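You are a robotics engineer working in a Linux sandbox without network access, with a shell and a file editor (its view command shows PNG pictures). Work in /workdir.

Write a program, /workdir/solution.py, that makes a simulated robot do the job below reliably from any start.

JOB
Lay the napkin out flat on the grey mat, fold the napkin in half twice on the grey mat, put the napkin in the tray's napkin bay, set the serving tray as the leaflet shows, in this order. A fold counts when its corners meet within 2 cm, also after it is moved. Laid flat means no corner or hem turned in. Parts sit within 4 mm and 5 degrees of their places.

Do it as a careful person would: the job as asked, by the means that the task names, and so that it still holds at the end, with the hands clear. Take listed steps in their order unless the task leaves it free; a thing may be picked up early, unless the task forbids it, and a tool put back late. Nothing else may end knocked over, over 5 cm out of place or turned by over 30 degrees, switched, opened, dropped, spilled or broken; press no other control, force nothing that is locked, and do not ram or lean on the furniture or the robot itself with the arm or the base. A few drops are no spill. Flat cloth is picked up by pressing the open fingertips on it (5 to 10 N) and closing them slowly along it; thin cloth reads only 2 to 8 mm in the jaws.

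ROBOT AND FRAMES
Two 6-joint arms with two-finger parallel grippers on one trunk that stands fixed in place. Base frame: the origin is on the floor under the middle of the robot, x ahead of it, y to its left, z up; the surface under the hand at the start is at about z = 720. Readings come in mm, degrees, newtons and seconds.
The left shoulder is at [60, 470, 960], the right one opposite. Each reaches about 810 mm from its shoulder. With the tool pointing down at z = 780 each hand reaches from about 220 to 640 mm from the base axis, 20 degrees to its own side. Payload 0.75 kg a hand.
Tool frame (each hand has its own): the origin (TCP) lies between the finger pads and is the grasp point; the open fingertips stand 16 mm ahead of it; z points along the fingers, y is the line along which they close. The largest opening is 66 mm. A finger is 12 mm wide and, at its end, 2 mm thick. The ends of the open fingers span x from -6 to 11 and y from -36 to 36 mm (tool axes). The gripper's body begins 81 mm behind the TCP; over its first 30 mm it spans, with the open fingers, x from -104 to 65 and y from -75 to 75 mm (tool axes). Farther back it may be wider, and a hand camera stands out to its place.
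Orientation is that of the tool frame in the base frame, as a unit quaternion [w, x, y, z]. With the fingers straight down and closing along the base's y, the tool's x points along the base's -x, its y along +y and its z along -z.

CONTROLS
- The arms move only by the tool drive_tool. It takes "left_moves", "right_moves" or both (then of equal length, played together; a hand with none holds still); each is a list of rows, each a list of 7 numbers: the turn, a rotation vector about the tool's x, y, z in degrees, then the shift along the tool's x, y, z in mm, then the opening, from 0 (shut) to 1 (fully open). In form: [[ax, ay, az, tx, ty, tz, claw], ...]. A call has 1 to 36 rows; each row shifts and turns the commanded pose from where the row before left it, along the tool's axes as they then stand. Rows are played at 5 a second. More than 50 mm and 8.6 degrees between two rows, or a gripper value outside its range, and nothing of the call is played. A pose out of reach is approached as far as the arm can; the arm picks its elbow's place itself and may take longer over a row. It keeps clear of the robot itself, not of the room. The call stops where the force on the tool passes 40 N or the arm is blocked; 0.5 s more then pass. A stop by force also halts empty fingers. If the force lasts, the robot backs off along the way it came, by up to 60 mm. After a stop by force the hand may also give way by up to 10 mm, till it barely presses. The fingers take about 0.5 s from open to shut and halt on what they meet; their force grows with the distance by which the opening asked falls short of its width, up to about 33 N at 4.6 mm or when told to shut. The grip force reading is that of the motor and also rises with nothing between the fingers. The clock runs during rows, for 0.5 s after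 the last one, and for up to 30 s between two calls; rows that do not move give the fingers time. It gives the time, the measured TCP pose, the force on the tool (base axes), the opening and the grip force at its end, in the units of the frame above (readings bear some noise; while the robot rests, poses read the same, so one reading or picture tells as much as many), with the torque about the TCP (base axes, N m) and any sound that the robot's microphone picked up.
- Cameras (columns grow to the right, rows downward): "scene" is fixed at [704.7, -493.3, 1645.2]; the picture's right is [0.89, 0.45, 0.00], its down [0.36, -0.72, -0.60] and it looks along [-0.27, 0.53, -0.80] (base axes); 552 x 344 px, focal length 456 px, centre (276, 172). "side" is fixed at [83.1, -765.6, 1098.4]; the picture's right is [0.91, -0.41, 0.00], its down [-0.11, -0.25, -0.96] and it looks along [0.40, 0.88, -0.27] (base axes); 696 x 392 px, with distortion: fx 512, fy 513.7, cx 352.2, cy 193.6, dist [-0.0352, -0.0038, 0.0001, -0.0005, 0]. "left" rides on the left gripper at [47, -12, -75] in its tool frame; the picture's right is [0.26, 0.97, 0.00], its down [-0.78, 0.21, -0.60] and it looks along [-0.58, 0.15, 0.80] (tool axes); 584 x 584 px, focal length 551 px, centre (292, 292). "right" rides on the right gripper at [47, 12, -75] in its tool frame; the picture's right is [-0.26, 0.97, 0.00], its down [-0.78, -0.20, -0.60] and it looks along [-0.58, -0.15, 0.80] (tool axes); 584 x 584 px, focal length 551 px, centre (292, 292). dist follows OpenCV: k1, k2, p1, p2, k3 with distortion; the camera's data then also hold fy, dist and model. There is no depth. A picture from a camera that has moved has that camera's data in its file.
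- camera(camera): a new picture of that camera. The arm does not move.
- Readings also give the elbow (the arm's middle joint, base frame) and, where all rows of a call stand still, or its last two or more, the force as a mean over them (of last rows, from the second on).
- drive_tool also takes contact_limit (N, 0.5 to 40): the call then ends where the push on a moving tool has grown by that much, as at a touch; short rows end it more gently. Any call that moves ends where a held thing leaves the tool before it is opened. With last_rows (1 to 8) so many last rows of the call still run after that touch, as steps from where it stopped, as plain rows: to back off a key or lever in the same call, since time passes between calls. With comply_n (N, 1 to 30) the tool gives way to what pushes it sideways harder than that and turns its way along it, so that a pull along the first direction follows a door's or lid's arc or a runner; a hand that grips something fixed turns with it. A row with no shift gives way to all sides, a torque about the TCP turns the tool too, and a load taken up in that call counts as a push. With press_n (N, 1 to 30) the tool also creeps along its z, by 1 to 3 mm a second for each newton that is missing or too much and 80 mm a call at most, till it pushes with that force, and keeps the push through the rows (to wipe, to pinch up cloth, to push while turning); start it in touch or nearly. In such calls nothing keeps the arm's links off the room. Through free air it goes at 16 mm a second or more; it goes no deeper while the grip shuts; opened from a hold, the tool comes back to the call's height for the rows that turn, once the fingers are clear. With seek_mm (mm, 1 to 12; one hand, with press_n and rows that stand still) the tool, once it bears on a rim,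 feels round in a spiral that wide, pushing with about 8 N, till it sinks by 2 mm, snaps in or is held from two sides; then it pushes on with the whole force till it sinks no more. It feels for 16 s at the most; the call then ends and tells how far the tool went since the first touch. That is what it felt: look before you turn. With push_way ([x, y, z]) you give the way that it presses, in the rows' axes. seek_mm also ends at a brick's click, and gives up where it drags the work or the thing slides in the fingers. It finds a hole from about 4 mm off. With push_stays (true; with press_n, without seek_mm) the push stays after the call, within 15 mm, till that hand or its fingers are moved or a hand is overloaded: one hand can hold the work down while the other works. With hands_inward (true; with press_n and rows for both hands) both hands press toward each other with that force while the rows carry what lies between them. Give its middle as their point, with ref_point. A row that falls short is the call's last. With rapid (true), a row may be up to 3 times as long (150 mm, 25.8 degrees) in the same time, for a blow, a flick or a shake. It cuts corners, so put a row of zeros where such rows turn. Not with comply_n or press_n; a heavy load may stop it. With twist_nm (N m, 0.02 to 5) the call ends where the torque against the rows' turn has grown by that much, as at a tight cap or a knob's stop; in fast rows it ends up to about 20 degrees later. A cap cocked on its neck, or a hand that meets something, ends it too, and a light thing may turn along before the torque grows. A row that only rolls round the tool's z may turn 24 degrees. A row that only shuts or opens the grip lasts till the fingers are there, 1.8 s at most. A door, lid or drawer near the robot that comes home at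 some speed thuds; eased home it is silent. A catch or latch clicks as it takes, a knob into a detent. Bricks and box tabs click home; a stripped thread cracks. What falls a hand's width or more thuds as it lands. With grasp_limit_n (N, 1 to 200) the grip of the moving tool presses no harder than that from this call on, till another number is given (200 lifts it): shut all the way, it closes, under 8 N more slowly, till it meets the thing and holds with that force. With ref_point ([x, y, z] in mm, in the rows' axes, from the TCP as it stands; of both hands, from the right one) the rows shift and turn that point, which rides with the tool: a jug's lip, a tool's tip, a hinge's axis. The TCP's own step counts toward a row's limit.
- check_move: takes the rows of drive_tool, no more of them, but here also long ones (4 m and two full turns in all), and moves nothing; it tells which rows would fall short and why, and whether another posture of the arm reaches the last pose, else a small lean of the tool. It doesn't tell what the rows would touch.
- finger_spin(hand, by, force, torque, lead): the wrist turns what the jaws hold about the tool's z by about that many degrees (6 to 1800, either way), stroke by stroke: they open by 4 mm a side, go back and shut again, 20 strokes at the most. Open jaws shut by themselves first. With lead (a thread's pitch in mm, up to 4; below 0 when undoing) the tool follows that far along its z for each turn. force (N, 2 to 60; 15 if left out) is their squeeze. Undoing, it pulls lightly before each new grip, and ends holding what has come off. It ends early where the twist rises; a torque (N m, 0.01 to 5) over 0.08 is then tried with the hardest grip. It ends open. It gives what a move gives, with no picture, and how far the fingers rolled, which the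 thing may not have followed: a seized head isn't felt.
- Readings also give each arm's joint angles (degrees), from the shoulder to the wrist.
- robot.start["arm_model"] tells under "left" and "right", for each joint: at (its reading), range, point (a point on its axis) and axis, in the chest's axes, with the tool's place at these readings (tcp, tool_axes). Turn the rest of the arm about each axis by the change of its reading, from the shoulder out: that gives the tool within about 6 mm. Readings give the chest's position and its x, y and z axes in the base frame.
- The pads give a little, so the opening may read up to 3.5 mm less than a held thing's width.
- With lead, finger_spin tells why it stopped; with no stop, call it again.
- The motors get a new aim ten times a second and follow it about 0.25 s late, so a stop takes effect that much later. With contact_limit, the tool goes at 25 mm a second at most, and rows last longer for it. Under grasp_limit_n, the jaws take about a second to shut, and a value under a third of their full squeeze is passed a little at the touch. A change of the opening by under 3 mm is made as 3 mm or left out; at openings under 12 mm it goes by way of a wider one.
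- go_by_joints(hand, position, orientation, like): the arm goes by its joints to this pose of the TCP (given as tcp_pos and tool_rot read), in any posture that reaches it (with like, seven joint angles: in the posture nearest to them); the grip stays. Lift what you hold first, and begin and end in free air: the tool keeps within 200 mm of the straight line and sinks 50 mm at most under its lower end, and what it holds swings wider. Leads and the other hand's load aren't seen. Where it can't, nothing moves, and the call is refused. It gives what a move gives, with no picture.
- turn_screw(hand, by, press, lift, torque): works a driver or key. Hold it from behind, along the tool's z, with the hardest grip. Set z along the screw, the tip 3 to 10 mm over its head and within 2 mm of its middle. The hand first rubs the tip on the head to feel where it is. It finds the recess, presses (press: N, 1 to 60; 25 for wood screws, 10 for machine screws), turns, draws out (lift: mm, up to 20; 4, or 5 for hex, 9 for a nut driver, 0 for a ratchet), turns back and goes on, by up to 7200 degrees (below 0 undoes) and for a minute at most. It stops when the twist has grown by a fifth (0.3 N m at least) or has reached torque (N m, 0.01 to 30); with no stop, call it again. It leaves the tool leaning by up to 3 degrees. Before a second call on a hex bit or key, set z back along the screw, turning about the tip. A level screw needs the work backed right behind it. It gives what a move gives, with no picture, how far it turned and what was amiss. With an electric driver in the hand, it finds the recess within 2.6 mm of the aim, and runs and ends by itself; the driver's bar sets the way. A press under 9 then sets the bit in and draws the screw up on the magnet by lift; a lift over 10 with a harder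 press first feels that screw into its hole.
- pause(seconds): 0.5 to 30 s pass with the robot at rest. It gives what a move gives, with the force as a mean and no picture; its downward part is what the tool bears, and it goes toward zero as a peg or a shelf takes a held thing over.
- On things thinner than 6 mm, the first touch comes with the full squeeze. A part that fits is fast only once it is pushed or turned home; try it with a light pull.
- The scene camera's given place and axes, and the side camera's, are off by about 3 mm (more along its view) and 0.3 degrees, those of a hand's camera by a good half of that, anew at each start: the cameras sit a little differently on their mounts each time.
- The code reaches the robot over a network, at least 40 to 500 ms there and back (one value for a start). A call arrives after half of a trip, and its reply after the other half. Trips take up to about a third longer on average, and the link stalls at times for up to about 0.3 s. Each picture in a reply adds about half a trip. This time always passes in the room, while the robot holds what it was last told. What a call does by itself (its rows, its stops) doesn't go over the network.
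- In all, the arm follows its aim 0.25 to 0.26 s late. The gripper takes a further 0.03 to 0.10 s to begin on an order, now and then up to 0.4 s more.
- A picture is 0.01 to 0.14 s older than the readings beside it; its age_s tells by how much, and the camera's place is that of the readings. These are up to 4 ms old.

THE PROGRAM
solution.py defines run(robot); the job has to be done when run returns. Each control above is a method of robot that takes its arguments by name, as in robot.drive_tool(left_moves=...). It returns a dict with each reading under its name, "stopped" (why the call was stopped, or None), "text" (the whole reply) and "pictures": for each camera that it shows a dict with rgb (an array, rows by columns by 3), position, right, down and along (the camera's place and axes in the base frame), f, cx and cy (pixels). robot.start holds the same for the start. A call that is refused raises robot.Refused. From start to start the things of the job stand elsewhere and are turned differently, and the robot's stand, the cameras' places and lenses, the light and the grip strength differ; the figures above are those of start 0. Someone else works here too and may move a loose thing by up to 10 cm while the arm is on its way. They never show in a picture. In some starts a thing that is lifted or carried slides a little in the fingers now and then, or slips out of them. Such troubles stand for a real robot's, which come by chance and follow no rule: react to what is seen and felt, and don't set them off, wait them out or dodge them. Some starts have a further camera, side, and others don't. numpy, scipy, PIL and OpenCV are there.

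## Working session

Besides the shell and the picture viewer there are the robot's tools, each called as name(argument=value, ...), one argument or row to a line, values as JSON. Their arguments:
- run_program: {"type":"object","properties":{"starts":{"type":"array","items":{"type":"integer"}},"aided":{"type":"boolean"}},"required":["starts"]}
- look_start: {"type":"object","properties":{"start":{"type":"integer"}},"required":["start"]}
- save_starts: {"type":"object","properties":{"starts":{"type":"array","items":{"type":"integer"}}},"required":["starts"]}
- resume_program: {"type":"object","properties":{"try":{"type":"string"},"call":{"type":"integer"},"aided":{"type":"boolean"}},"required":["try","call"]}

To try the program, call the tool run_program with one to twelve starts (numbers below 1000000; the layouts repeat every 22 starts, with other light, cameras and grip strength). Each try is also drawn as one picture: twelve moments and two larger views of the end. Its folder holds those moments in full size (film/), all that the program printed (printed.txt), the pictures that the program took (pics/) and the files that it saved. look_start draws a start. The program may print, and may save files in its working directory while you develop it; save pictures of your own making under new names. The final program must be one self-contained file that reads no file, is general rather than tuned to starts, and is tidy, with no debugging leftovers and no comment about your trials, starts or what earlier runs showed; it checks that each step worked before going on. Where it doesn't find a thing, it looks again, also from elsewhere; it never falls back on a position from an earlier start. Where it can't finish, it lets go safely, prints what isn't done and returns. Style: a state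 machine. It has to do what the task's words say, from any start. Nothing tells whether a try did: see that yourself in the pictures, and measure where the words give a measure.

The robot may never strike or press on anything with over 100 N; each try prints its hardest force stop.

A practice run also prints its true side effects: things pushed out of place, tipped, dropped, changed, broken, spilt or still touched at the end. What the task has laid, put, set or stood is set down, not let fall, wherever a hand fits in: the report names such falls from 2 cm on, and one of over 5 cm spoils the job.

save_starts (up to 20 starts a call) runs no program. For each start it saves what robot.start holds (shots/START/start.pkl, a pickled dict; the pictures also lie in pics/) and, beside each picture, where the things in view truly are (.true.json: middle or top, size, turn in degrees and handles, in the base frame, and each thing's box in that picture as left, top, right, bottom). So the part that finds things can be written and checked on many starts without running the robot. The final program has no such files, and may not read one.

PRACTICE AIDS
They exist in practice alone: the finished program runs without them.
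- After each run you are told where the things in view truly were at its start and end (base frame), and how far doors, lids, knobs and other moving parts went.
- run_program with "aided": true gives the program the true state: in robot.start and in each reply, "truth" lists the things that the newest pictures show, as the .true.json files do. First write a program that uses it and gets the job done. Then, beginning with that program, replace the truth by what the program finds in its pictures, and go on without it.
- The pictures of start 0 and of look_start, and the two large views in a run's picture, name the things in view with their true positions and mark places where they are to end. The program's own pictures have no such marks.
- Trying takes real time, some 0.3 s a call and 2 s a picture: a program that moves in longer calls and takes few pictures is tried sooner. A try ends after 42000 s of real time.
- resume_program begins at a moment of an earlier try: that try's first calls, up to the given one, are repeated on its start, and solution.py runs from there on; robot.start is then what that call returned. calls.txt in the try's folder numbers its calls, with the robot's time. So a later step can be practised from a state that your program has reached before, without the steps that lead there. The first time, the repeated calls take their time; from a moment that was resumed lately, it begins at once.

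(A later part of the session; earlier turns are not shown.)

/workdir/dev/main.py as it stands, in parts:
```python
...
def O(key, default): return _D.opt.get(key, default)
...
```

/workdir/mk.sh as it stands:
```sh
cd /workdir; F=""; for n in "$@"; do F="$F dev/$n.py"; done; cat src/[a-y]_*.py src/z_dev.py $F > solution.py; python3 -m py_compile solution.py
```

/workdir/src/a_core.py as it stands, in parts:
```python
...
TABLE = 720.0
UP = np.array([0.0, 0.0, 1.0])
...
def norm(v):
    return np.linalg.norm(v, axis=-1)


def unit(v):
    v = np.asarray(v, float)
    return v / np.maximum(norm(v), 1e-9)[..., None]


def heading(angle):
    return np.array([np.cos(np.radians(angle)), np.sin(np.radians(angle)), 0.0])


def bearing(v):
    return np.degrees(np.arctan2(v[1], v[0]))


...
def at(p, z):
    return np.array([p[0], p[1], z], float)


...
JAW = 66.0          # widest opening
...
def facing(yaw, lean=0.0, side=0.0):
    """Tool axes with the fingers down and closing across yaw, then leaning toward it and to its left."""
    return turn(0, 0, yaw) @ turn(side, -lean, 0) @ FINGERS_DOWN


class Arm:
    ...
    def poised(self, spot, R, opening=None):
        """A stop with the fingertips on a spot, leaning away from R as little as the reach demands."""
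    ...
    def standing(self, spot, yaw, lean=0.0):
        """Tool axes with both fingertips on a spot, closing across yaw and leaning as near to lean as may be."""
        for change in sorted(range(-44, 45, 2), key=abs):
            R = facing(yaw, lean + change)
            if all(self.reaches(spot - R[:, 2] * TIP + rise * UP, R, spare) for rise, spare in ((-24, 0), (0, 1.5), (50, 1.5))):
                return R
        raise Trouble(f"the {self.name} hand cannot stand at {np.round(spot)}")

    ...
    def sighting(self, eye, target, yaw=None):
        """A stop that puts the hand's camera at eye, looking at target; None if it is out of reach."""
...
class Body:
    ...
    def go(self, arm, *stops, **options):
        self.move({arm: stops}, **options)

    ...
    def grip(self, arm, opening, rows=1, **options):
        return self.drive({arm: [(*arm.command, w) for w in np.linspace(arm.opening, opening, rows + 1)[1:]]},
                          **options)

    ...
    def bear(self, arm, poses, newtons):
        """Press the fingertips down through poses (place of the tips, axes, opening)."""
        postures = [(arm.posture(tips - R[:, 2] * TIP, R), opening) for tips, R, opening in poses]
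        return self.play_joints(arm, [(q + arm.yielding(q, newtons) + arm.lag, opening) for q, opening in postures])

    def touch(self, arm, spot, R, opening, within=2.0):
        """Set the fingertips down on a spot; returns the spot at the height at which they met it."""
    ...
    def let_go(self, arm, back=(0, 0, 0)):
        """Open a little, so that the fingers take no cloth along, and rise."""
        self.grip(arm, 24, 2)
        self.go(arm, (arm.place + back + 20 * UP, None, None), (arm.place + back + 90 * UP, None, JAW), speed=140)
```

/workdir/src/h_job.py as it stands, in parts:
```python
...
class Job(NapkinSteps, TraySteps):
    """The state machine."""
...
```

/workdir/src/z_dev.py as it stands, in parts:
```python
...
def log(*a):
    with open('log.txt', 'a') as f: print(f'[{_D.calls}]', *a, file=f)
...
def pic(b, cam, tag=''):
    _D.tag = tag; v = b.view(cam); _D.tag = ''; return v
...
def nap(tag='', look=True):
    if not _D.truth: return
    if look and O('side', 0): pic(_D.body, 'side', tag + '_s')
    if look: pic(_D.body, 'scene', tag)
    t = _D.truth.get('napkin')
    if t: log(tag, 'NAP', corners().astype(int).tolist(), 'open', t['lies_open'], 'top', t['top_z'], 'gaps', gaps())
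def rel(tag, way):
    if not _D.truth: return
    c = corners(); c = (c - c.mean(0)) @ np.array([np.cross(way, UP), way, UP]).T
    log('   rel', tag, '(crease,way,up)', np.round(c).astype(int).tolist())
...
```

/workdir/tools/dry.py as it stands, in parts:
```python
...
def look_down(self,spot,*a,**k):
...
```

```bash
cd /workdir; cat dev/x.py; cat src/d_cloth_sight.py; cat src/z_dev.py; cat src/h_job.py
```

```text
def _b2(self):
    body, left, corners = self.body, self.left, self.strip.corners()
    near, far = corners[:2].mean(0), corners[2:].mean(0)
    way = unit(far - near); yaw = bearing(way) - 90; d0, out = O('d0', 44), O('out', 10)
    rel('start', way)
    spot = near + way * (d0 - out) / 2; R = left.standing(spot, yaw)
    body.pinch(left, spot, R, d0 + out, O('n2', 12))
    pic(body, left, 'grip!'); nap('pinched'); rel('pinched', way); log('   pinch w', left.width, left.tips - spot)
    L = norm(far - near) - d0 - (d0 - out) / 2 - O('short', 4); h = O('h', 135)
    def stops(*keys): return [left.poised(at(spot + way * run * L, TABLE + height), facing(yaw, 0, -pitch)) for run, height, pitch in keys]
    body.go(left, *stops((0.22, h * 0.5, 0), (0.52, h, 0)), speed=100); nap('top')
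    body.go(left, *stops((0.66, h * 0.85, 15), (0.85, h * 0.45, 35)), speed=100); nap('top')
    body.go(left, *stops((1, 18, 42)), speed=100); nap('laid2'); rel('laid', way)
    body.grip(left, 40, 3); pic(body, left, 'grip!'); body.let_go(left, way * 25); nap('free')
    self.look_down(far - way * 80, 330, beyond=np.inf); rel('end', way)
    return 'stow'
Job.b2 = _b2


# ------------------------------------------------------- seeing the napkin

NAPKIN = 372.0      # length of a hem
CHECK = NAPKIN / 12.5   # period of its pattern


def redness(rgb):
    r, g, b = np.moveaxis(rgb / (rgb.sum(-1, keepdims=True) + 40), -1, 0)
    return r - g - 1.6 * np.abs(g - b - 0.004) - np.maximum(g - b - 0.025, 0)


def checks(red):
    """The red checks of the napkin and the pink ones that adjoin them."""
    pink = cv2.morphologyEx((red > 0.028).astype(np.uint8), cv2.MORPH_OPEN, disc(3))
    strong = cv2.morphologyEx((red > 0.085).astype(np.uint8), cv2.MORPH_OPEN, disc(3))
    _, labels = cv2.connectedComponents(pink)
    return np.isin(labels, np.unique(labels[(strong > 0) & (pink > 0)])).astype(np.uint8)


def outline_in(view, distance):
    """Where a picture shows the napkin (1), something else (0) or nothing that can be told (-1)."""
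    per_mm = view.focal[0] / distance
    mask = cv2.morphologyEx(checks(redness(balanced(view))), cv2.MORPH_CLOSE, disc(24 * per_mm))
    mask = cv2.dilate(mask, disc(6 * per_mm)).astype(np.int8)
    mask[view.free() == 0] = -1
    return mask


def sample(image, pixels, outside):
    u = np.round(pixels).astype(int)
    inside = (u >= 0).all(-1) & (u < image.shape[1::-1]).all(-1)
    return np.where(inside, image[np.where(inside, u[..., 1], 0), np.where(inside, u[..., 0], 0)], outside)


def stripe_border(view, spot, way):
    """The spot, moved that way or back onto the nearest border between two stripes."""
    steps, rows = np.arange(-44.0, 45.0), np.arange(-30.0, 31.0, 2)[:, None]
    red = view.shows(redness(balanced(view)), spot + rows[..., None] * np.cross(way, UP) + steps[:, None] * way)
    weights = np.isfinite(red) * np.cos(steps / 90 * np.pi) ** 2 * np.cos(rows / 64 * np.pi) + 1e-9
    red = np.clip(np.nan_to_num(red), 0, 0.25)
    wave = ((red - np.average(red, 1, weights, keepdims=True)) * weights).sum(0) @ np.exp(-2j * np.pi / CHECK * steps)
    return spot + way * wrap(CHECK * (0.25 - np.angle(wave) / (2 * np.pi)), CHECK / 2)


class Hanging:
    """The lower end of the hanging napkin, carved out by its outlines in several views."""

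    def __init__(self, views, grip):
        self.views = views
        self.masks = [outline_in(view, norm(view.eye[:2] - grip[:2])) for view in views]
        span = np.arange(-170, 171, 4.0)
        grid = np.stack(np.meshgrid(grip[0] + span, grip[1] + span, np.arange(max(grip[2] - 600, TABLE + 40), grip[2] - 80, 4.0),
                                    indexing="ij"), -1)
        votes = np.array([sample(mask, view.project(grid), -1) for view, mask in zip(views, self.masks)])
        labels, count = ndimage.label((votes != 0).all(0) & ((votes > 0).sum(0) >= 2), np.ones((3, 3, 3)))
        if not count:
            raise Trouble("the napkin is not seen hanging from the hand")
        sizes = np.bincount(labels.ravel())[1:]
        self.tip = self.lowest(grid[np.isin(labels, 1 + np.flatnonzero(sizes > 0.05 * sizes.max()))])
        # Seen edge-on, the very tip is too thin to show, so one view may miss it.
        self.tip = self.lowest(grid[(norm(grid - self.tip) < 38) & ((votes > 0).sum(0) >= 2)])
        self.sure = all(sample(mask, view.project(self.tip - 12 * UP), -1) >= 0 for view, mask in zip(views, self.masks))

    @staticmethod
    def lowest(points):
        points = points[points[:, 2] < points[:, 2].min() + 3]
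        return points[np.argmin(norm(points - np.median(points, 0)))] + UP

    def section(self, height):
        """The middle of the napkin that far above its tip, and the way from there to one of its hems."""
        middle = self.tip
        for level in np.linspace(0, height, int(height / 6) + 1)[1:]:
            middle = at(middle, self.tip[2] + level)
            acrosses, middles, halves = [], [], []
            steps = np.arange(-level * 1.5 - 15, level * 1.5 + 15)
            for view, mask in zip(self.views, self.masks):
                across = unit(np.cross(UP, middle - view.eye))
                runs, count = ndimage.label(sample(mask, view.project(middle + steps[:, None] * across), -1) > 0)
                if count:
                    run = steps[runs == runs[runs > 0][np.argmin(np.abs(steps[runs > 0]))]]
                    acrosses.append(across[:2])
                    middles.append(run.mean())
                    halves.append(max(np.ptp(run) / 2 - 3, 0))
            if len(acrosses) < 2:
                raise Trouble("the napkin's tip is not seen clearly")
            middle = middle + at(np.linalg.lstsq(acrosses, middles, rcond=None)[0], 0)
        ways = np.array([heading(a) for a in range(0, 180, 3)])
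        shares = np.abs(ways[:, :2] @ np.transpose(acrosses))
        lengths = np.minimum(shares @ halves / (shares ** 2).sum(1), 1.1 * height)
        best = np.argmin(norm(shares * lengths[:, None] - halves))
        return middle, ways[best] * lengths[best]


class Lying:
    """The outline and pattern of the napkin where it lies, from views above it."""

    def __init__(self, views, level=TABLE + 1):
        self.level, points = level, plan(level)
        images = [balanced(view) for view in views]
        self.red = mosaic(views, map(redness, images), points)
        pink, strong = (cv2.morphologyEx((self.red > least).astype(np.uint8), cv2.MORPH_OPEN, disc(3))
                        for least in (0.026, 0.085))
        pink &= cv2.dilate(strong, disc(44 / CELL))
        labels, _ = ndimage.label(cv2.morphologyEx(pink, cv2.MORPH_CLOSE, disc(34 / CELL)))
        sizes = np.bincount(labels.ravel(), minlength=2)[1:] * CELL ** 2
        if sizes.max() < 0.04 * NAPKIN ** 2:
            raise Trouble("the napkin is not seen")
        self.mask = self.with_white_checks(labels == 1 + sizes.argmax(), mosaic(views, [rgb.min(-1) for rgb in images], points))
        self.share = self.mask.sum() * CELL ** 2 / NAPKIN ** 2
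        self.points = points[self.mask]
        self.outline = points[self.mask & ~ndimage.binary_erosion(self.mask)]
        self.hidden = points[self.mask & ndimage.binary_dilation(np.isnan(self.red), iterations=3)]
        middle, size, yaw = cv2.minAreaRect(self.outline[:, :2].astype(np.float32))
        self.frame = Frame(middle, wrap(yaw, 90), np.array(size if abs(wrap(yaw, 180)) < 45 else size[::-1]) + CELL)

    @staticmethod
    def with_white_checks(mask, light):
        """Add the light patches on the border of the coloured checks, unless they reach far out as the table does."""
        gap = ndimage.distance_transform_edt(~mask) * CELL
        ring = (gap > 14) & (gap < 30) & np.isfinite(light)
        total, weight = (cv2.GaussianBlur(np.where(ring, layer, 0).astype(np.float32), (0, 0), 10 / CELL) for layer in (light, 1))
        patches, _ = ndimage.label((gap > 0) & (light * weight > 1.3 * total))
        mask = mask | ~np.isin(patches, [0, *np.unique(patches[gap > 20])])
        labels, _ = ndimage.label(cv2.morphologyEx(mask.astype(np.uint8), cv2.MORPH_OPEN, disc(3)))
        return ndimage.binary_fill_holes(labels == 1 + np.bincount(labels.ravel())[1:].argmax())

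    def depth(self, spots):
        """How far inside the outline the spots lie."""
        cells = np.moveaxis(np.asarray(spots)[..., :2] - PLAN_CORNER, -1, 0) / CELL
        return ndimage.map_coordinates(ndimage.distance_transform_edt(self.mask) * CELL, cells.reshape(2, -1), order=1)

    def stripes(self, spot, yaws, reach=36.0):
        """Strength and phase, as complex numbers, of the stripes that cross each yaw round a spot."""
        offsets, red = self.points - at(spot, self.level), np.nan_to_num(np.clip(self.red[self.mask], 0, 0.25))
        near = norm(offsets) < reach
        weights = np.cos(norm(offsets[near]) / reach * np.pi / 2)
        red = (red[near] - np.average(red[near], weights=weights)) * weights / weights.sum()
        return np.exp(-2j * np.pi / CHECK * np.array([heading(yaw) for yaw in yaws]) @ offsets[near].T) @ red

    def corner(self, outward):
        """The corner that points about that way: its place, the ways of its hems and how much is cut off it."""
        point = self.outline[np.argmax(self.outline @ heading(outward))]
        near = self.points[norm(self.points - point) < 50]
        inward = bearing(near.mean(0) - point)
        yaws = inward - 45 + np.arange(-30.0, 31.0)
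        strength = np.abs(self.stripes(near.mean(0), yaws)) + np.abs(self.stripes(near.mean(0), yaws + 90))
        hems = np.array([heading(yaws[strength.argmax()] + angle) for angle in (0, 90)])
        place = at((np.min(near @ hems.T, 0) - CELL / 2) @ hems, self.level)
        return place, hems, norm(self.outline - place).min()

    def corners(self):
        return np.array([self.corner(self.frame.yaw + angle)[0] for angle in (-135, -45, 45, 135)])

    def align(self, yaw):
        """Take the side that is nearest to that yaw for the frame's x axis."""
        quarters = round((yaw - self.frame.yaw) / 90)
        self.frame = Frame(self.frame.middle, self.frame.yaw + 90 * quarters, np.roll(self.frame.size, quarters))
        return self.frame


# ==== development only ====
import pickle, time, os, io, json, traceback
np.set_printoptions(suppress=True, precision=1, linewidth=220)
class _D: n = 0; truth = {}; t0 = time.time(); now = 0; last = None; tag = ''; calls = 0; variant = 0; opt = {}; state = ''
class _Spy:
    def __init__(s, robot):
        s._r = robot; s.start = robot.start; s.Refused = robot.Refused; _D.last = robot.start; _D.t0 = time.time()
        for t in robot.start.get('truth') or []: _D.truth[t['name']] = t
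    def __getattr__(s, name):
        f = getattr(s._r, name)
        def call(**kw):
            if time.time() - _D.t0 > O('real', 2400): raise SystemError('out of real time')
            _D.calls += 1; r = f(**kw)
            for t in r.get('truth') or []: _D.truth[t['name']] = t
            if 'time' in r: _D.now = r['time']; _D.last = r
            open('text.txt','a').write(f'--- {_D.calls} {name} {[(k,len(v) if isinstance(v,list) else v) for k,v in kw.items()]}\n'+r.get('text','')+'\n')
            for k in r:
                if 'out of reach' in k: log('   SHORT', k[:10], r[k])
            if r.get('stopped'): log('   STOP', name, r['stopped'][:110])
            if name == 'camera':
                p = dict(r['pictures'][kw['camera']])
                p.update(cam=kw['camera'], tag=_D.tag, state=_D.state, truth=r.get('truth'), calls=_D.calls, cal={a.name: (a.offsets, a.mount) for a in _D.body.arms},
                         read={k: v for k, v in _D.last.items() if k not in ('pictures', 'text', 'truth', 'arm_model')})
                pickle.dump(p, open(f'p{_D.n:03d}.pkl', 'wb')); _D.n += 1
            return r
        return call
def log(*a):
    with open('log.txt', 'a') as f: print(f'[{_D.calls}]', *a, file=f)
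def dev_body(robot):
    if 'arm_model' not in robot.start: robot.start['arm_model'] = pickle.load(open('/workdir/shots/0/start.pkl', 'rb'))['arm_model']
    _D.body = Body(_Spy(robot)); return _D.body
def show(arm, tag=''):
    p = arm.place; lean, yaw, side = arm.stance(*arm.pose); yaw += arm.azimuth(p)
    log(tag, arm.name, p, f'lean {lean:.1f} side {side:.1f} yaw {yaw:.1f} w {arm.width}', 'F', arm.force)
def pic(b, cam, tag=''):
    _D.tag = tag; v = b.view(cam); _D.tag = ''; return v
def corners(): return np.array(_D.truth['napkin']['own_corners'], float)
def gaps():
    c = corners(); return [int(norm(c[i] - c[j])) for i, j in ((0, 1), (1, 2), (2, 3), (3, 0), (0, 2), (1, 3))]
def nap(tag='', look=True):
    if not _D.truth: return
    if look and O('side', 0): pic(_D.body, 'side', tag + '_s')
    if look: pic(_D.body, 'scene', tag)
    t = _D.truth.get('napkin')
    if t: log(tag, 'NAP', corners().astype(int).tolist(), 'open', t['lies_open'], 'top', t['top_z'], 'gaps', gaps())
def rel(tag, way):
    if not _D.truth: return
    c = corners(); c = (c - c.mean(0)) @ np.array([np.cross(way, UP), way, UP]).T
    log('   rel', tag, '(crease,way,up)', np.round(c).astype(int).tolist())
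def off(part, foot):
    t = _D.truth.get(part.name)
    return '' if t is None or foot is None else foot - np.array(t['centre']) + part.height / 2 * UP
def seat_error(part):
    t, tray = _D.truth.get(part.name), _D.truth.get('serving tray')
    if t is None: return ''
    if part.is_cap: base = np.array(_D.truth[part.seat.name]['centre']) + part.seat.height / 2 * UP
    else: base = Frame(tray['centre'], tray['yaw'] + 90, (1, 1)).place(WELLS_X, part.seat, TRAY_TOP)
    return 'TRUE', np.array(t['centre']) - part.height / 2 * UP - base, 'tilt', t['tilt'], tray['centre'][:2]
def start_no(): return int(os.getcwd().split('start')[-1].split('_')[0])
class _P(pickle.Pickler):
    def persistent_id(s, o):
        if isinstance(o, Arm): return ('arm', o.name)
        if isinstance(o, Body): return ('body',)
        if globals().get(type(o).__name__) is type(o) and type(o).__module__ == Arm.__module__: return ('obj', type(o).__name__, o.__dict__)
class _U(pickle.Unpickler):
    def persistent_load(s, k):
        if k[0] == 'arm': return getattr(_D.body, k[1])
        if k[0] == 'body': return _D.body
        o = object.__new__(globals()[k[1]]); o.__dict__.update(k[2]); return o
def save_state(job, name):
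    arms = [(a.offsets, a.mount, a.command, a.opening, a.lag, a.slack) for a in _D.body.arms]
    _P(open(f's{_D.calls:04d}_{name}.pkl', 'wb')).dump((name, _D.calls, arms, {k: v for k, v in job.__dict__.items()}, _D.truth))
def fix_shapes(job):
    new = all_parts()
    for a, b in zip(new, job.parts): a.foot, a.seated, a.tried = b.foot, b.seated, getattr(b, 'tried', False)
    if getattr(job, 'part', None): job.part = next(p for p in new if p.name == job.part.name)
    job.parts = new
def load_state(job, path):
    name, _D.calls, arms, d, truth = _U(open(path, 'rb')).load(); job.__dict__.update(d); fix_shapes(job); _D.truth = {**truth, **_D.truth}
    for a, v in zip(_D.body.arms, arms): a.offsets, a.mount, a.command, a.opening, a.lag, a.slack = (*v, np.zeros(6))[:6]
    return name
def order():
    """options of this run; resumed runs take theirs in turn from the queue"""
    plan = json.load(open('/workdir/plan.json')); opt = dict(plan.get('all', {}))
    if _D.first['time'] > 1:
        for n, o in enumerate(plan['queue']):
            if o['start'] != start_no(): continue
            try: os.mkdir(f'/workdir/var/{n}'); opt.update(o); break
            except FileExistsError: pass
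        else: raise SystemError('no order')
    return opt
def O(key, default): return _D.opt.get(key, default)
def hangs(job, tag='hang'):
    if not _D.truth: return
    nap(tag); c = corners(); a = unit(at(job.left.tips - job.right.tips, 0))
    log('      along/across/down', np.round((c - job.left.tips) @ np.array([a, np.cross(a, UP), -UP]).T).astype(int).tolist())
def peek(job, frame):
    c = frame.place(frame.size[0] / 2 - 10, 10 - frame.size[1] / 2); left = job.left
    try:
        job.body.go(left, left.overlooking(c, 190), speed=230); pic(job.body, left, 'close!')
        for a, e in ((0, 35), (20, 35), (40, 35), (20, 45), (50, 45)):
            stop = left.sighting(c + 200 * (heading(frame.yaw + a) * np.cos(np.radians(e)) + UP * np.sin(np.radians(e))), c)
            if stop and stop[0][2] > TABLE + 35: job.body.go(left, (stop[0] + 60 * UP, stop[1], JAW), stop, speed=230); pic(job.body, left, 'low!'); job.body.go(left, (stop[0] + 90 * UP, None, JAW)); break
    except Trouble as t: log('   peek', t)


# ------------------------------------------------------------------ the job

# For each pair of survey pictures and each hand: place, lean and yaw.
SURVEY = [(((300, 330, 1080), -10, -30), ((230, -280, 1050), -5, 10)),
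          (((250, 170, 1060), 0, 10), ((330, -330, 1020), -15, 60)),
          (((430, 330, 980), -15, -95), ((260, -170, 940), 5, -20)),
          (((330, 110, 940), 15, -40), ((470, -330, 960), 0, 110)),
          (((300, 420, 1150), -15, -5), ((300, -40, 1030), 5, 20)),
          (((480, 380, 1200), -25, 100), ((380, -60, 930), 25, 70)),
          (((400, 30, 960), 20, 0), ((300, -400, 1000), 0, 30)),
          (((480, 120, 1000), 10, -130), ((380, -330, 900), 15, 40))]

# Where the job goes on after a trouble in each state.
FALLBACK = dict(survey="survey", lift_napkin="lift_napkin", pass_tip="take_hem", take_hem="take_hem",
                lay_double="take_hem", take_neighbour="lift_napkin", lay_flat="take_hem", spread="lift_napkin",
                hand_over_hem="spread", pinch_hem="spread", fold_first="spread", settle_strip="lift_napkin", turn_strip="lift_napkin",
                fold_second="lift_napkin", check_square="lift_napkin", stow="check_square", check_bay="lift_napkin",
                find_parts="find_parts", choose_way="find_parts", aim_at_seat="find_parts", take_part="find_parts",
                carry_part="put_back", seat_part="put_back", stand_part="find_parts", put_back="find_parts",
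                check_part="find_parts", press_cap="find_parts", check_tray="find_parts")


class Job(NapkinSteps, TraySteps):
    """The state machine."""

    def __init__(self, body):
        self.body, self.left, self.right = body, body.left, body.right
        self.tray = self.mat = self.napkin_place = None
        self.napkin_yaw = 0.0
        self.troubles, self.fallback = 0, "survey"
        self.missed, self.wanted = np.zeros(3), None
        self.parts = all_parts()

    @property
    def bay(self):
        return Frame(self.tray.place(-40, 0), self.tray.yaw, (232, 250))

    def survey(self):
        """Look at the table from many sides, calibrate the arms by it and find the tray and the mat."""
        body, views = self.body, []
        for left, right in SURVEY:
            body.go_both([self.left.aim(*left, JAW)], [self.right.aim(*right, JAW)], speed=240)
            views += [body.view(arm) for arm in body.arms]
        miss, rays = calibrate(body.arms, views)
        if miss > 0.6 or min(rays) < 100:
            raise Trouble("the hands' pictures do not fit together")
        self.tray, self.mat = find_tray(views), find_mat(views)
        self.napkin_place = Lying(views, TABLE + 25).frame.middle
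        return "lift_napkin"

    def free_hands(self, keeper=None):
        """Set down what the hands hold, but for the keeper, and raise them."""
        body = self.body
        for arm in body.arms:
            if arm is keeper:
                continue
            if arm.holds and not keeper:
                out = at(arm.place - arm.shoulder, 0)
                spot = arm.shoulder + unit(out) * min(norm(out), 730)
                if arm.place[2] > TABLE + 250:
                    spot = arm.within_reach(420, 700 if arm is self.right else 400)
                body.go(arm, (at(spot, min(arm.place[2], TABLE + 110)), None, None), speed=130)
            body.grip(arm, JAW, 2)
            body.go(arm, arm.aim(at(arm.place + [0, 60 * arm.side, 0], max(arm.place[2], TABLE + 200)), 40))

    def recover(self):
        """Make ready for the state that follows a trouble."""
        holder = next((arm for arm in self.body.arms if arm.holds), None)
        if self.fallback == "put_back" and self.part.is_in(self.move[0]):
            return self.fallback
        if self.fallback in ("find_parts", "put_back"):
            for arm in self.body.arms:
                if arm.opening == 0:
                    self.body.grip(arm, min(arm.width + 14, JAW), 2)
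            return "find_parts"
        if self.fallback == "take_hem" and holder:
            self.free_hands(holder)
            self.body.go(holder, holder.aim(at(holder.place, max(holder.place[2], TABLE + 300)), 70))
            return self.fallback
        self.free_hands()
        return "lift_napkin" if self.fallback == "take_hem" else self.fallback

    def run(self, state="survey"):
        while state and self.troubles <= O('troubles', 2):
            _D.state = state; _D.tag = ''; save_state(self, state); log(f'== {state} t={_D.now} real={time.time() - _D.t0:.0f}')  #D
            if state == O('until', None) and _D.calls > _D.begun: return  #D
            try:
                state = getattr(self, state)()
            except Trouble as trouble:
                print(f"{state}: {trouble}")
                log('!!', state, trouble)  #D
                self.troubles += 1
                self.fallback, state = FALLBACK.get(state, self.fallback), "recover"
```

```bash
cd /workdir; ls runs/194_start19 | head -40; cat runs/194_start19/log.txt | cut -c1-220; cat tools/q.py; cat tools/row.py; grep -h "rel pinched\|rel start" runs/192_start*/log.txt | cut -c1-150
```

```text
calls.txt
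film
film.png
log.txt
p000.pkl
p001.pkl
p002.pkl
p003.pkl
p004.pkl
p005.pkl
p006.pkl
p007.pkl
p008.pkl
p009.pkl
p010.pkl
p011.pkl
pics
printed.txt
s0192_b2.pkl
s0216_stow.pkl
solution.py
text.txt
[192] options {'troubles': 0, 'side': 1, 'until': 'stow', 'start': 19, 'state': '/workdir/runs/161_start19/s0192_fold_second.pkl', 'begin': 'b2', 'd0': 30, 'lift': 35, 'w0': 32}
[192] == b2 t=0 real=0
[192]    rel start (crease,way,up) [[3, 192, 2], [3, 180, -2], [-6, -192, -2], [-1, -181, 4]]
[201] pinched NAP [[543, 820, 725], [543, 808, 721], [534, 437, 721], [540, 448, 727]] open 0.5 top 732.0 gaps [12, 371, 13, 372, 383, 360]
[201]    rel pinched (crease,way,up) [[4, 192, 2], [4, 180, -2], [-7, -191, -2], [-1, -180, 4]]
[201]    pinch w 2.6 [0.7 1.6 0.3]
[204] top NAP [[543, 820, 725], [543, 808, 721], [535, 438, 724], [465, 574, 783]] open 0.43 top 845.0 gaps [12, 370, 163, 264, 382, 254]
[207] top NAP [[543, 820, 725], [543, 808, 721], [587, 537, 724], [522, 758, 736]] open 0.38 top 782.0 gaps [12, 274, 230, 66, 286, 56]
[210] laid2 NAP [[542, 824, 725], [542, 813, 721], [587, 578, 724], [541, 787, 723]] open 0.34 top 748.0 gaps [11, 239, 214, 37, 250, 26]
[210]    rel laid (crease,way,up) [[-10, 74, 2], [-11, 63, -2], [33, -173, 1], [-12, 37, 0]]
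[214] free NAP [[542, 824, 725], [542, 813, 721], [587, 578, 724], [541, 787, 723]] open 0.34 top 748.0 gaps [11, 239, 214, 37, 250, 26]
[216]    seen NAP [[542, 824, 725], [542, 813, 721], [587, 578, 724], [541, 787, 723]] open 0.34 top 748.0 gaps [11, 239, 214, 37, 250, 26]
[216]    views 1 share 0.26 size [190. 244.] yaw 0.0 at [452. 713.]
[216]    rel end (crease,way,up) [[-10, 74, 2], [-11, 63, -2], [33, -173, 1], [-12, 37, 0]]
[216] == stow t=391.8 real=83
[216] == end t=391.8 real=83
"""q.py BEGIN "[(run,start,state,k,{opts}),...]" {all} : write plan.json and list the resume calls"""
import sys,glob,json,os,shutil
Q=[]
for r,s,st,k,*o in eval(sys.argv[2]):
    f=sorted(glob.glob(f'/workdir/runs/{r:03d}_start{s}/s[0-9]*_{st}.pkl'))[k]; Q.append(dict(start=s,state=f,**({'begin':sys.argv[1]} if sys.argv[1]!='-' else {}),**(o[0] if o else {})))
    print(f'{r:03d}_start{s}',int(os.path.basename(f)[1:5]))
json.dump(dict(all=eval(sys.argv[3]) if len(sys.argv)>3 else {'troubles':0},queue=Q),open('/workdir/plan.json','w')); shutil.rmtree('/workdir/var'); os.mkdir('/workdir/var')
"""row.py "runs" start "items" "(centre)" "(box)" [N]: one row a run; item = tag[:k] (fixed camera crop), tag! (hand picture) or @state[:k] (top mosaic)"""
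import sys,subprocess;sys.path.insert(0,'/workdir/tools')
from geo import *
runs,start,items,C,box=sys.argv[1:6];N=int(sys.argv[6]) if len(sys.argv)>6 else 250;rows=[];S=lib();C=np.array(eval(C),float)
for r in runs.split():
    rid=r if ':' in r else f'{r}:{start}';P=pics(rid);ims=[]
    for it in items.split():
        tag,k=(it+':0').split(':')[:2];k=int(k);im=np.zeros((N,N,3),np.uint8)
        if tag[0]=='@':
            if subprocess.run(['python3','/workdir/tools/st.py',str([(rid,tag[1:],k)]),str(N),box,'1'],capture_output=True).returncode==0:
                im=cv2.resize(cv2.imread('/workdir/view/m.png')[:,:,::-1].copy(),(N,N))
            ims.append(im);continue
        Q=[p for p in P if p['tag']==tag]
        if k<len(Q):
            p=Q[k]
            if p['cam'] in('left','right'): im=cv2.resize(p['rgb'][::-1,::-1].copy(),(N,N),interpolation=cv2.INTER_AREA)
            else:
                v=mkview(S,p);c=v.project(C);s=N/(420*v.focal[0]/np.linalg.norm(C-v.eye))
                im=cv2.warpAffine(p['rgb'],np.array([[s,0,N/2-s*c[0]],[0,s,N/2-s*c[1]]]),(N,N),flags=cv2.INTER_CUBIC);n=tr(p,'napkin')
                for j,q in enumerate(v.project(np.array(n['own_corners'])) if n else []):
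                    q=((q-c)*s+N/2).astype(int);cv2.circle(im,tuple(map(int,q)),3,(0,255,255),1);cv2.putText(im,str(j),(int(q[0])+4,int(q[1])),0,0.45,(0,255,255),1)
        cv2.putText(im,f"{rid} {tag} {k}",(3,N-6),0,0.45,(255,255,0),1);ims.append(im)
    rows.append(np.hstack(ims))
cv2.imwrite('/workdir/view/m.png',np.vstack(rows)[:,:,::-1])
[227]    rel start (crease,way,up) [[17, -196, 0], [-17, -180, 0], [2, 196, 0], [-2, 180, 1]]
[240]    rel pinched (crease,way,up) [[12, -154, 0], [-16, -148, 0], [3, 161, 0], [1, 141, 2]]
[411]    rel start (crease,way,up) [[6, 184, 1], [9, -185, -1], [-10, -182, -1], [-5, 183, 1]]
[424]    rel pinched (crease,way,up) [[7, 147, 1], [6, -145, -1], [-13, -142, 1], [0, 139, 0]]
[242]    rel start (crease,way,up) [[14, -195, 1], [-19, -180, -1], [4, 195, -1], [1, 180, 2]]
[256]    rel pinched (crease,way,up) [[12, -149, 3], [-18, -143, -2], [4, 156, -2], [2, 137, 1]]
[279]    rel start (crease,way,up) [[14, -181, 0], [-16, -168, 0], [2, 208, 0], [-1, 141, 0]]
[300]    rel pinched (crease,way,up) [[12, -147, 0], [-17, -139, 0], [3, 179, 0], [2, 108, 0]]
[390]    rel start (crease,way,up) [[17, 189, 3], [-5, -185, -2], [-20, -187, -1], [9, 183, 0]]
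[405]    rel pinched (crease,way,up) [[15, 145, 3], [-4, -138, -1], [-18, -138, -1], [7, 131, -1]]
[308]    rel start (crease,way,up) [[-2, 190, 0], [-5, 184, 0], [-2, -191, 0], [8, -184, 0]]
[323]    rel pinched (crease,way,up) [[-1, 159, 0], [-4, 146, 0], [-2, -154, 0], [8, -151, 0]]
```

```bash
cd /workdir; sed -n '/^def _b2/,$p' runs/194_start19/solution.py; python3 tools/row.py "194" 19 "grip!:0 top_s:0 top_s:1 laid2_s @b2" "(450,640,790)" "(320,620,550,850)" 320
```

```text
def _b2(self):
    body, left, corners = self.body, self.left, self.strip.corners()
    near, far = corners[:2].mean(0), corners[2:].mean(0)
    way = unit(far - near); yaw = bearing(way) - 90; d0, out = O('d0', 44), O('out', 10)
    rel('start', way)
    spot = near + way * (d0 - out) / 2; R = left.standing(spot, yaw)
    spot = body.touch(left, spot, R, d0 + out, 1.5); n = O('n2', 6); lift = O('lift', 0)
    poses = []
    for w in [d0 + out, *np.linspace(d0 + out, 0, 14), 0]:
        a = -lift * np.clip((O('w0', 30) - w) / 15, 0, 1)
        poses.append((spot + UP * abs(np.sin(np.radians(a))) * w / 2, turn(heading(yaw) * -a) @ R, w))
    body.bear(left, poses, n)
    pic(body, left, 'grip!'); nap('pinched'); rel('pinched', way); log('   pinch w', left.width, left.tips - spot)
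    L = norm(far - near) - d0 - (d0 - out) / 2 - O('short', 4); h = O('h', 135)
    def stops(*keys): return [left.poised(at(spot + way * run * L, TABLE + height), facing(yaw, 0, -pitch)) for run, height, pitch in keys]
    body.go(left, *stops((0.22, h * 0.5, 0), (0.52, h, 0)), speed=100); nap('top')
    body.go(left, *stops((0.66, h * 0.85, 15), (0.85, h * 0.45, 35)), speed=100); nap('top')
    body.go(left, *stops((1, 18, 42)), speed=100); nap('laid2'); rel('laid', way)
    body.let_go(left, way * 25); nap('free')
    self.look_down(far - way * 80, 330, beyond=np.inf); rel('end', way)
    return 'stow'
Job.b2 = _b2
```

View /workdir/view/m.png

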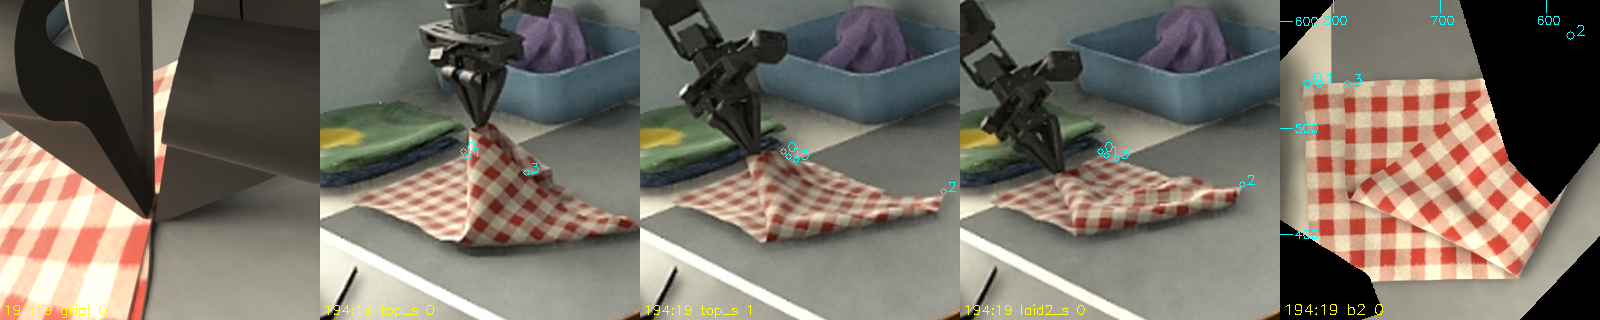

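```bash
cd /workdir; cat > dev/x.py <<'E'
def _b2(self):
    body, left, corners = self.body, self.left, self.strip.corners()
    near, far = corners[:2].mean(0), corners[2:].mean(0)
    way = unit(far - near); yaw = bearing(way) - 90
    rel('start', way)
    spot = near + way * O('d', 18) + heading(yaw) * O('v', 0); R = left.standing(spot, yaw + 90)
    spot = body.touch(left, spot, R, JAW, 3); w = O('w', 40)
    body.bear(left, [(spot, R, width) for width in [JAW, *np.linspace(JAW, w, 8)]], O('n', 12))
    pic(body, left, 'arch!')
    body.bear(left, [(spot + UP * rise, R, w) for rise in (6, 12, 12)], 0)
    body.go(left, (left.place + 25 * UP - way * 20, R, JAW)); pic(body, left, 'arch!'); nap('arch'); rel('arch', way)
    stop = left.sighting(near + 170 * (-way * 0.82 + UP * 0.57), near)
    if stop: body.go(left, (stop[0] + 40 * UP, stop[1], JAW), stop); pic(body, left, 'arch!')
    return 'stow'
Job.b2 = _b2
E
sh mk.sh main x; python3 tools/q.py b2 "[(161,19,'fold_second',0,{'w':40}),(161,19,'fold_second',0,{'w':40,'d':30}),(161,19,'fold_second',0,{'w':30,'d':18,'n':6,'v':8})]" "{'troubles':0,'side':1,'until':'stow'}"
```

```text
161_start19 192
161_start19 192
161_start19 192
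```

resume_program(
  try="161_start19",
  call=192,
  aided=true,
)

```text
start 19: the program ran to its end; ended at 378 s after 14 calls; force stops 0; side effects: none; picture: runs/199_start19/film.png
truly, at the start (base frame, mm): napkin middle [420.0, 146.0, 747.0], its own corners [[342.0, 254.0, 727.0], [356.0, 82.0, 727.0], [413.0, 136.0, 797.0], [521.0, 231.0, 727.0]], 21% lying open; grey mat top [568.0, 520.0, 720.0], turned -90.0 degrees; tray's napkin bay top [410.0, 154.0, 726.0], turned -97.0 degrees; serving tray middle [450.0, 149.0, 730.0], turned -97.0 degrees; oil cruet middle [643.0, -55.0, 767.0], turned 118.0 degrees; yellow stopper middle [480.0, -200.0, 733.0], turned 96.0 degrees; salt pot middle [551.0, -117.0, 743.0], turned -176.0 degrees; blue lid middle [619.0, -153.0, 732.0], turned 159.0 degrees; oregano pot middle [432.0, -135.0, 743.0], turned -17.0 degrees; green lid middle [403.0, -212.0, 732.0], turned -81.0 degrees; pepper pot middle [362.0, -96.0, 743.0], turned -104.0 degrees; black lid middle [310.0, -164.0, 732.0], turned 85.0 degrees
truly, at the end (base frame, mm): napkin middle [455.0, 633.0, 722.0], its own corners [[543.0, 823.0, 725.0], [543.0, 812.0, 721.0], [532.0, 439.0, 721.0], [536.0, 450.0, 728.0]], 50% lying open; grey mat top [568.0, 520.0, 720.0], turned -90.0 degrees; tray's napkin bay top [411.0, 154.0, 726.0], turned -97.0 degrees; serving tray middle [450.0, 150.0, 730.0], turned -97.0 degrees; oil cruet middle [643.0, -55.0, 767.0], turned 118.0 degrees; yellow stopper middle [480.0, -200.0, 733.0], turned 96.0 degrees; salt pot middle [551.0, -117.0, 743.0], turned -176.0 degrees; blue lid middle [619.0, -153.0, 732.0], turned 159.0 degrees; oregano pot middle [432.0, -135.0, 743.0],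 turned -17.0 degrees; green lid middle [403.0, -212.0, 732.0], turned -81.0 degrees; pepper pot middle [362.0, -96.0, 743.0], turned -104.0 degrees; black lid middle [310.0, -164.0, 732.0], turned 85.0 degrees; olive oil tin middle [362.0, -375.0, 740.0], turned 0.0 degrees; caper jar middle [493.0, -375.0, 753.0], turned -90.0 degrees; brown carton left wall middle [418.0, -540.0, 728.0], turned to 2.0 degrees (shut 90.0, open 0.0)
truly, parts that move: brown carton left wall turns from 90 (shut) to 0 (open) degrees: 2 at the start, 2 to 2 on the way, 2 at the end
```

resume_program(
  try="161_start19",
  call=192,
  aided=true,
)

```text
start 19: the program ran to its end; ended at 378 s after 14 calls; force stops 0; side effects: none; picture: runs/200_start19/film.png
truly, at the start (base frame, mm): napkin middle [420.0, 146.0, 747.0], its own corners [[342.0, 254.0, 727.0], [356.0, 82.0, 727.0], [413.0, 136.0, 797.0], [521.0, 231.0, 727.0]], 21% lying open; grey mat top [568.0, 520.0, 720.0], turned -90.0 degrees; tray's napkin bay top [410.0, 154.0, 726.0], turned -97.0 degrees; serving tray middle [450.0, 149.0, 730.0], turned -97.0 degrees; oil cruet middle [643.0, -55.0, 767.0], turned 118.0 degrees; yellow stopper middle [480.0, -200.0, 733.0], turned 96.0 degrees; salt pot middle [551.0, -117.0, 743.0], turned -176.0 degrees; blue lid middle [619.0, -153.0, 732.0], turned 159.0 degrees; oregano pot middle [432.0, -135.0, 743.0], turned -17.0 degrees; green lid middle [403.0, -212.0, 732.0], turned -81.0 degrees; pepper pot middle [362.0, -96.0, 743.0], turned -104.0 degrees; black lid middle [310.0, -164.0, 732.0], turned 85.0 degrees
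truly, at the end (base frame, mm): napkin middle [455.0, 633.0, 722.0], its own corners [[544.0, 822.0, 725.0], [543.0, 811.0, 721.0], [528.0, 438.0, 721.0], [533.0, 449.0, 727.0]], 50% lying open; grey mat top [568.0, 520.0, 720.0], turned -90.0 degrees; tray's napkin bay top [411.0, 154.0, 726.0], turned -97.0 degrees; serving tray middle [450.0, 150.0, 730.0], turned -97.0 degrees; oil cruet middle [643.0, -55.0, 767.0], turned 118.0 degrees; yellow stopper middle [480.0, -200.0, 733.0], turned 96.0 degrees; salt pot middle [551.0, -117.0, 743.0], turned -176.0 degrees; blue lid middle [619.0, -153.0, 732.0], turned 159.0 degrees; oregano pot middle [432.0, -135.0, 743.0], turned -17.0 degrees; green lid middle [403.0, -212.0, 732.0], turned -81.0 degrees; pepper pot middle [362.0, -96.0, 743.0], turned -104.0 degrees; black lid middle [310.0, -164.0, 732.0], turned 85.0 degrees; olive oil tin middle [362.0, -375.0, 740.0], turned 0.0 degrees; caper jar middle [493.0, -375.0, 753.0], turned -90.0 degrees; brown carton left wall middle [418.0, -540.0, 728.0], turned to 2.0 degrees (shut 90.0, open 0.0)
truly, parts that move: brown carton left wall turns from 90 (shut) to 0 (open) degrees: 2 at the start, 2 to 2 on the way, 2 at the end
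```

resume_program(
  try="161_start19",
  call=192,
  aided=true,
)

```text
start 19: the program ran to its end; ended at 379 s after 14 calls; force stops 0; side effects: none; picture: runs/201_start19/film.png
truly, at the start (base frame, mm): napkin middle [420.0, 146.0, 747.0], its own corners [[342.0, 254.0, 727.0], [356.0, 82.0, 727.0], [413.0, 136.0, 797.0], [521.0, 231.0, 727.0]], 21% lying open; grey mat top [568.0, 520.0, 720.0], turned -90.0 degrees; tray's napkin bay top [410.0, 154.0, 726.0], turned -97.0 degrees; serving tray middle [450.0, 149.0, 730.0], turned -97.0 degrees; oil cruet middle [643.0, -55.0, 767.0], turned 118.0 degrees; yellow stopper middle [480.0, -200.0, 733.0], turned 96.0 degrees; salt pot middle [551.0, -117.0, 743.0], turned -176.0 degrees; blue lid middle [619.0, -153.0, 732.0], turned 159.0 degrees; oregano pot middle [432.0, -135.0, 743.0], turned -17.0 degrees; green lid middle [403.0, -212.0, 732.0], turned -81.0 degrees; pepper pot middle [362.0, -96.0, 743.0], turned -104.0 degrees; black lid middle [310.0, -164.0, 732.0], turned 85.0 degrees
truly, at the end (base frame, mm): napkin middle [457.0, 631.0, 722.0], its own corners [[543.0, 821.0, 725.0], [543.0, 811.0, 721.0], [538.0, 438.0, 721.0], [531.0, 448.0, 727.0]], 50% lying open; grey mat top [568.0, 520.0, 720.0], turned -90.0 degrees; tray's napkin bay top [411.0, 154.0, 726.0], turned -97.0 degrees; serving tray middle [450.0, 150.0, 730.0], turned -97.0 degrees; oil cruet middle [643.0, -55.0, 767.0], turned 118.0 degrees; yellow stopper middle [480.0, -200.0, 733.0], turned 96.0 degrees; salt pot middle [551.0, -117.0, 743.0], turned -176.0 degrees; blue lid middle [619.0, -153.0, 732.0], turned 159.0 degrees; oregano pot middle [432.0, -135.0, 743.0],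 turned -17.0 degrees; green lid middle [403.0, -212.0, 732.0], turned -81.0 degrees; pepper pot middle [362.0, -96.0, 743.0], turned -104.0 degrees; black lid middle [310.0, -164.0, 732.0], turned 85.0 degrees; olive oil tin middle [362.0, -375.0, 740.0], turned 0.0 degrees; caper jar middle [493.0, -375.0, 753.0], turned -90.0 degrees; brown carton left wall middle [418.0, -540.0, 728.0], turned to 2.0 degrees (shut 90.0, open 0.0)
truly, parts that move: brown carton left wall turns from 90 (shut) to 0 (open) degrees: 2 at the start, 2 to 2 on the way, 2 at the end
```

```bash
cd /workdir; grep -h "rel \|!!\|Error" runs/{199,200,201}_start19/log.txt | cut -c1-150; python3 tools/row.py "199 200 201" 19 "arch!:0 arch!:1 arch!:2 arch_s" "(450,480,740)" "(320,620,550,850)" 300
```

```text
[192]    rel start (crease,way,up) [[3, 192, 2], [3, 180, -2], [-6, -192, -2], [-1, -181, 4]]
[204]    rel arch (crease,way,up) [[6, 192, 1], [6, 181, -3], [-8, -192, -3], [-4, -181, 4]]
[192]    rel start (crease,way,up) [[3, 192, 2], [3, 180, -2], [-6, -192, -2], [-1, -181, 4]]
[204]    rel arch (crease,way,up) [[8, 192, 2], [7, 181, -2], [-10, -192, -2], [-5, -181, 4]]
[192]    rel start (crease,way,up) [[3, 192, 2], [3, 180, -2], [-6, -192, -2], [-1, -181, 4]]
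[204]    rel arch (crease,way,up) [[6, 191, 2], [6, 181, -2], [-2, -191, -2], [-9, -181, 4]]
```

View /workdir/view/m.png

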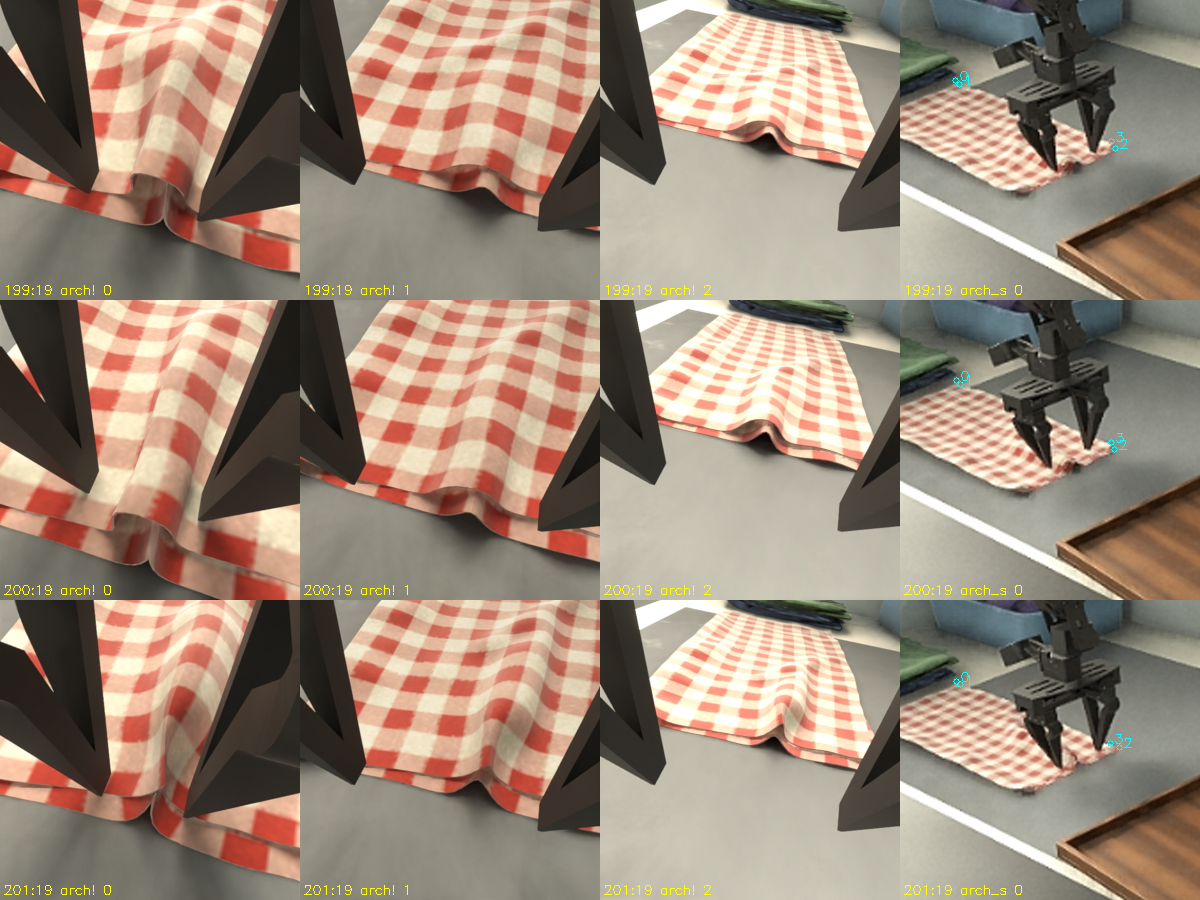

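```bash
cd /workdir; cat > dev/x.py <<'E'
def _b2(self):
    body, left, corners = self.body, self.left, self.strip.corners()
    near, far = corners[:2].mean(0), corners[2:].mean(0)
    way = unit(far - near); yaw = bearing(way) - 90
    rel('start', way); near = near + heading(yaw) * O('v', 0); far = far + heading(yaw) * O('v', 0)
    spot = near + way * O('d', 26); R = left.standing(spot, yaw + 90)
    spot = body.touch(left, spot, R, JAW, 3); w = O('w', 34)
    body.bear(left, [(spot, R, width) for width in [JAW, *np.linspace(JAW, w, 8)]], O('n', 12))
    body.bear(left, [(spot + UP * rise, R, w) for rise in (6, 12, 12)], 0)
    body.go(left, (left.place + 45 * UP - way * 20, R, JAW)); pic(body, left, 'arch!')
    pitch, gape = O('pitch', 50), O('gape', 40)
    R = facing(yaw, 0, pitch); e = way * np.cos(np.radians(pitch)) + UP * np.sin(np.radians(pitch))
    spot = body.touch(left, near - way * 8 + e * gape / 2, R, gape, 3); log('   toe', left.tips - e * gape / 2 - near)
    body.bear(left, [(spot + way * s, R, gape) for s in np.linspace(0, 8 + O('in', 18), 6)], O('n2', 2)); log('   toe', left.tips - e * gape / 2 - near)
    pic(body, left, 'grip!')
    body.grip(left, 0, 4)
    pic(body, left, 'grip!'); nap('pinched'); rel('pinched', way); log('   pinch w', left.width, left.tips - near)
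    L = norm(far - near); h = O('h', 150)
    def stops(*keys): return [left.poised(at(near + way * run, TABLE + height), facing(yaw, 0, -pitch)) for run, height, pitch in keys]
    body.go(left, *stops((0.22 * L, h * 0.5, -20), (0.5 * L, h, 0)), speed=100); nap('top')
    body.go(left, *stops((0.66 * L, h * 0.85, 15), (0.85 * L, h * 0.45, 35)), speed=100); nap('top')
    body.go(left, *stops((L - O('short', 22), 18, 42)), speed=100); nap('laid2'); rel('laid', way)
    body.let_go(left, way * 25); nap('free')
    self.look_down(far - way * 90, 380, beyond=np.inf); rel('end', way)
    return 'stow'
Job.b2 = _b2
E
sh mk.sh main x; python3 tools/q.py b2 "[(161,19,'fold_second',0,{}),(161,19,'fold_second',0,{'pitch':45,'gape':56,'in':14})]" "{'troubles':0,'side':1,'until':'stow'}"
```

```text
161_start19 192
161_start19 192
```

resume_program(
  try="161_start19",
  call=192,
  aided=true,
)

```text
start 19: the program ran to its end; ended at 410 s after 35 calls; force stops 0; side effects: none; picture: runs/202_start19/film.png
truly, at the start (base frame, mm): napkin middle [420.0, 146.0, 747.0], its own corners [[342.0, 254.0, 727.0], [356.0, 82.0, 727.0], [413.0, 136.0, 797.0], [521.0, 231.0, 727.0]], 21% lying open; grey mat top [568.0, 520.0, 720.0], turned -90.0 degrees; tray's napkin bay top [410.0, 154.0, 726.0], turned -97.0 degrees; serving tray middle [450.0, 149.0, 730.0], turned -97.0 degrees; oil cruet middle [643.0, -55.0, 767.0], turned 118.0 degrees; yellow stopper middle [480.0, -200.0, 733.0], turned 96.0 degrees; salt pot middle [551.0, -117.0, 743.0], turned -176.0 degrees; blue lid middle [619.0, -153.0, 732.0], turned 159.0 degrees; oregano pot middle [432.0, -135.0, 743.0], turned -17.0 degrees; green lid middle [403.0, -212.0, 732.0],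 turned -81.0 degrees; pepper pot middle [362.0, -96.0, 743.0], turned -104.0 degrees; black lid middle [310.0, -164.0, 732.0], turned 85.0 degrees
truly, at the end (base frame, mm): napkin middle [456.0, 723.0, 725.0], its own corners [[544.0, 822.0, 725.0], [543.0, 811.0, 721.0], [528.0, 809.0, 723.0], [467.0, 771.0, 722.0]], 26% lying open; grey mat top [568.0, 520.0, 720.0], turned -90.0 degrees; tray's napkin bay top [411.0, 154.0, 726.0], turned -97.0 degrees; serving tray middle [450.0, 150.0, 730.0], turned -97.0 degrees; oil cruet middle [643.0, -55.0, 767.0], turned 118.0 degrees; yellow stopper middle [480.0, -200.0, 733.0], turned 96.0 degrees; salt pot middle [551.0, -117.0, 743.0], turned -176.0 degrees; blue lid middle [619.0, -153.0, 732.0], turned 159.0 degrees; oregano pot middle [432.0, -135.0, 743.0], turned -17.0 degrees; green lid middle [403.0, -212.0, 732.0], turned -81.0 degrees; pepper pot middle [362.0, -96.0, 743.0], turned -104.0 degrees; black lid middle [310.0, -164.0, 732.0], turned 85.0 degrees; olive oil tin middle [362.0, -375.0, 740.0], turned 0.0 degrees; folded t-shirt middle [475.0, 963.0, 751.0], turned -90.0 degrees; folded t-shirt middle [469.0, 956.0, 730.0], turned -92.0 degrees; caper jar middle [493.0, -375.0, 753.0], turned -90.0 degrees
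truly, parts that move: brown carton left wall turns from 90 (shut) to 0 (open) degrees: 2 at the start, 2 to 2 on the way, 2 at the end
```

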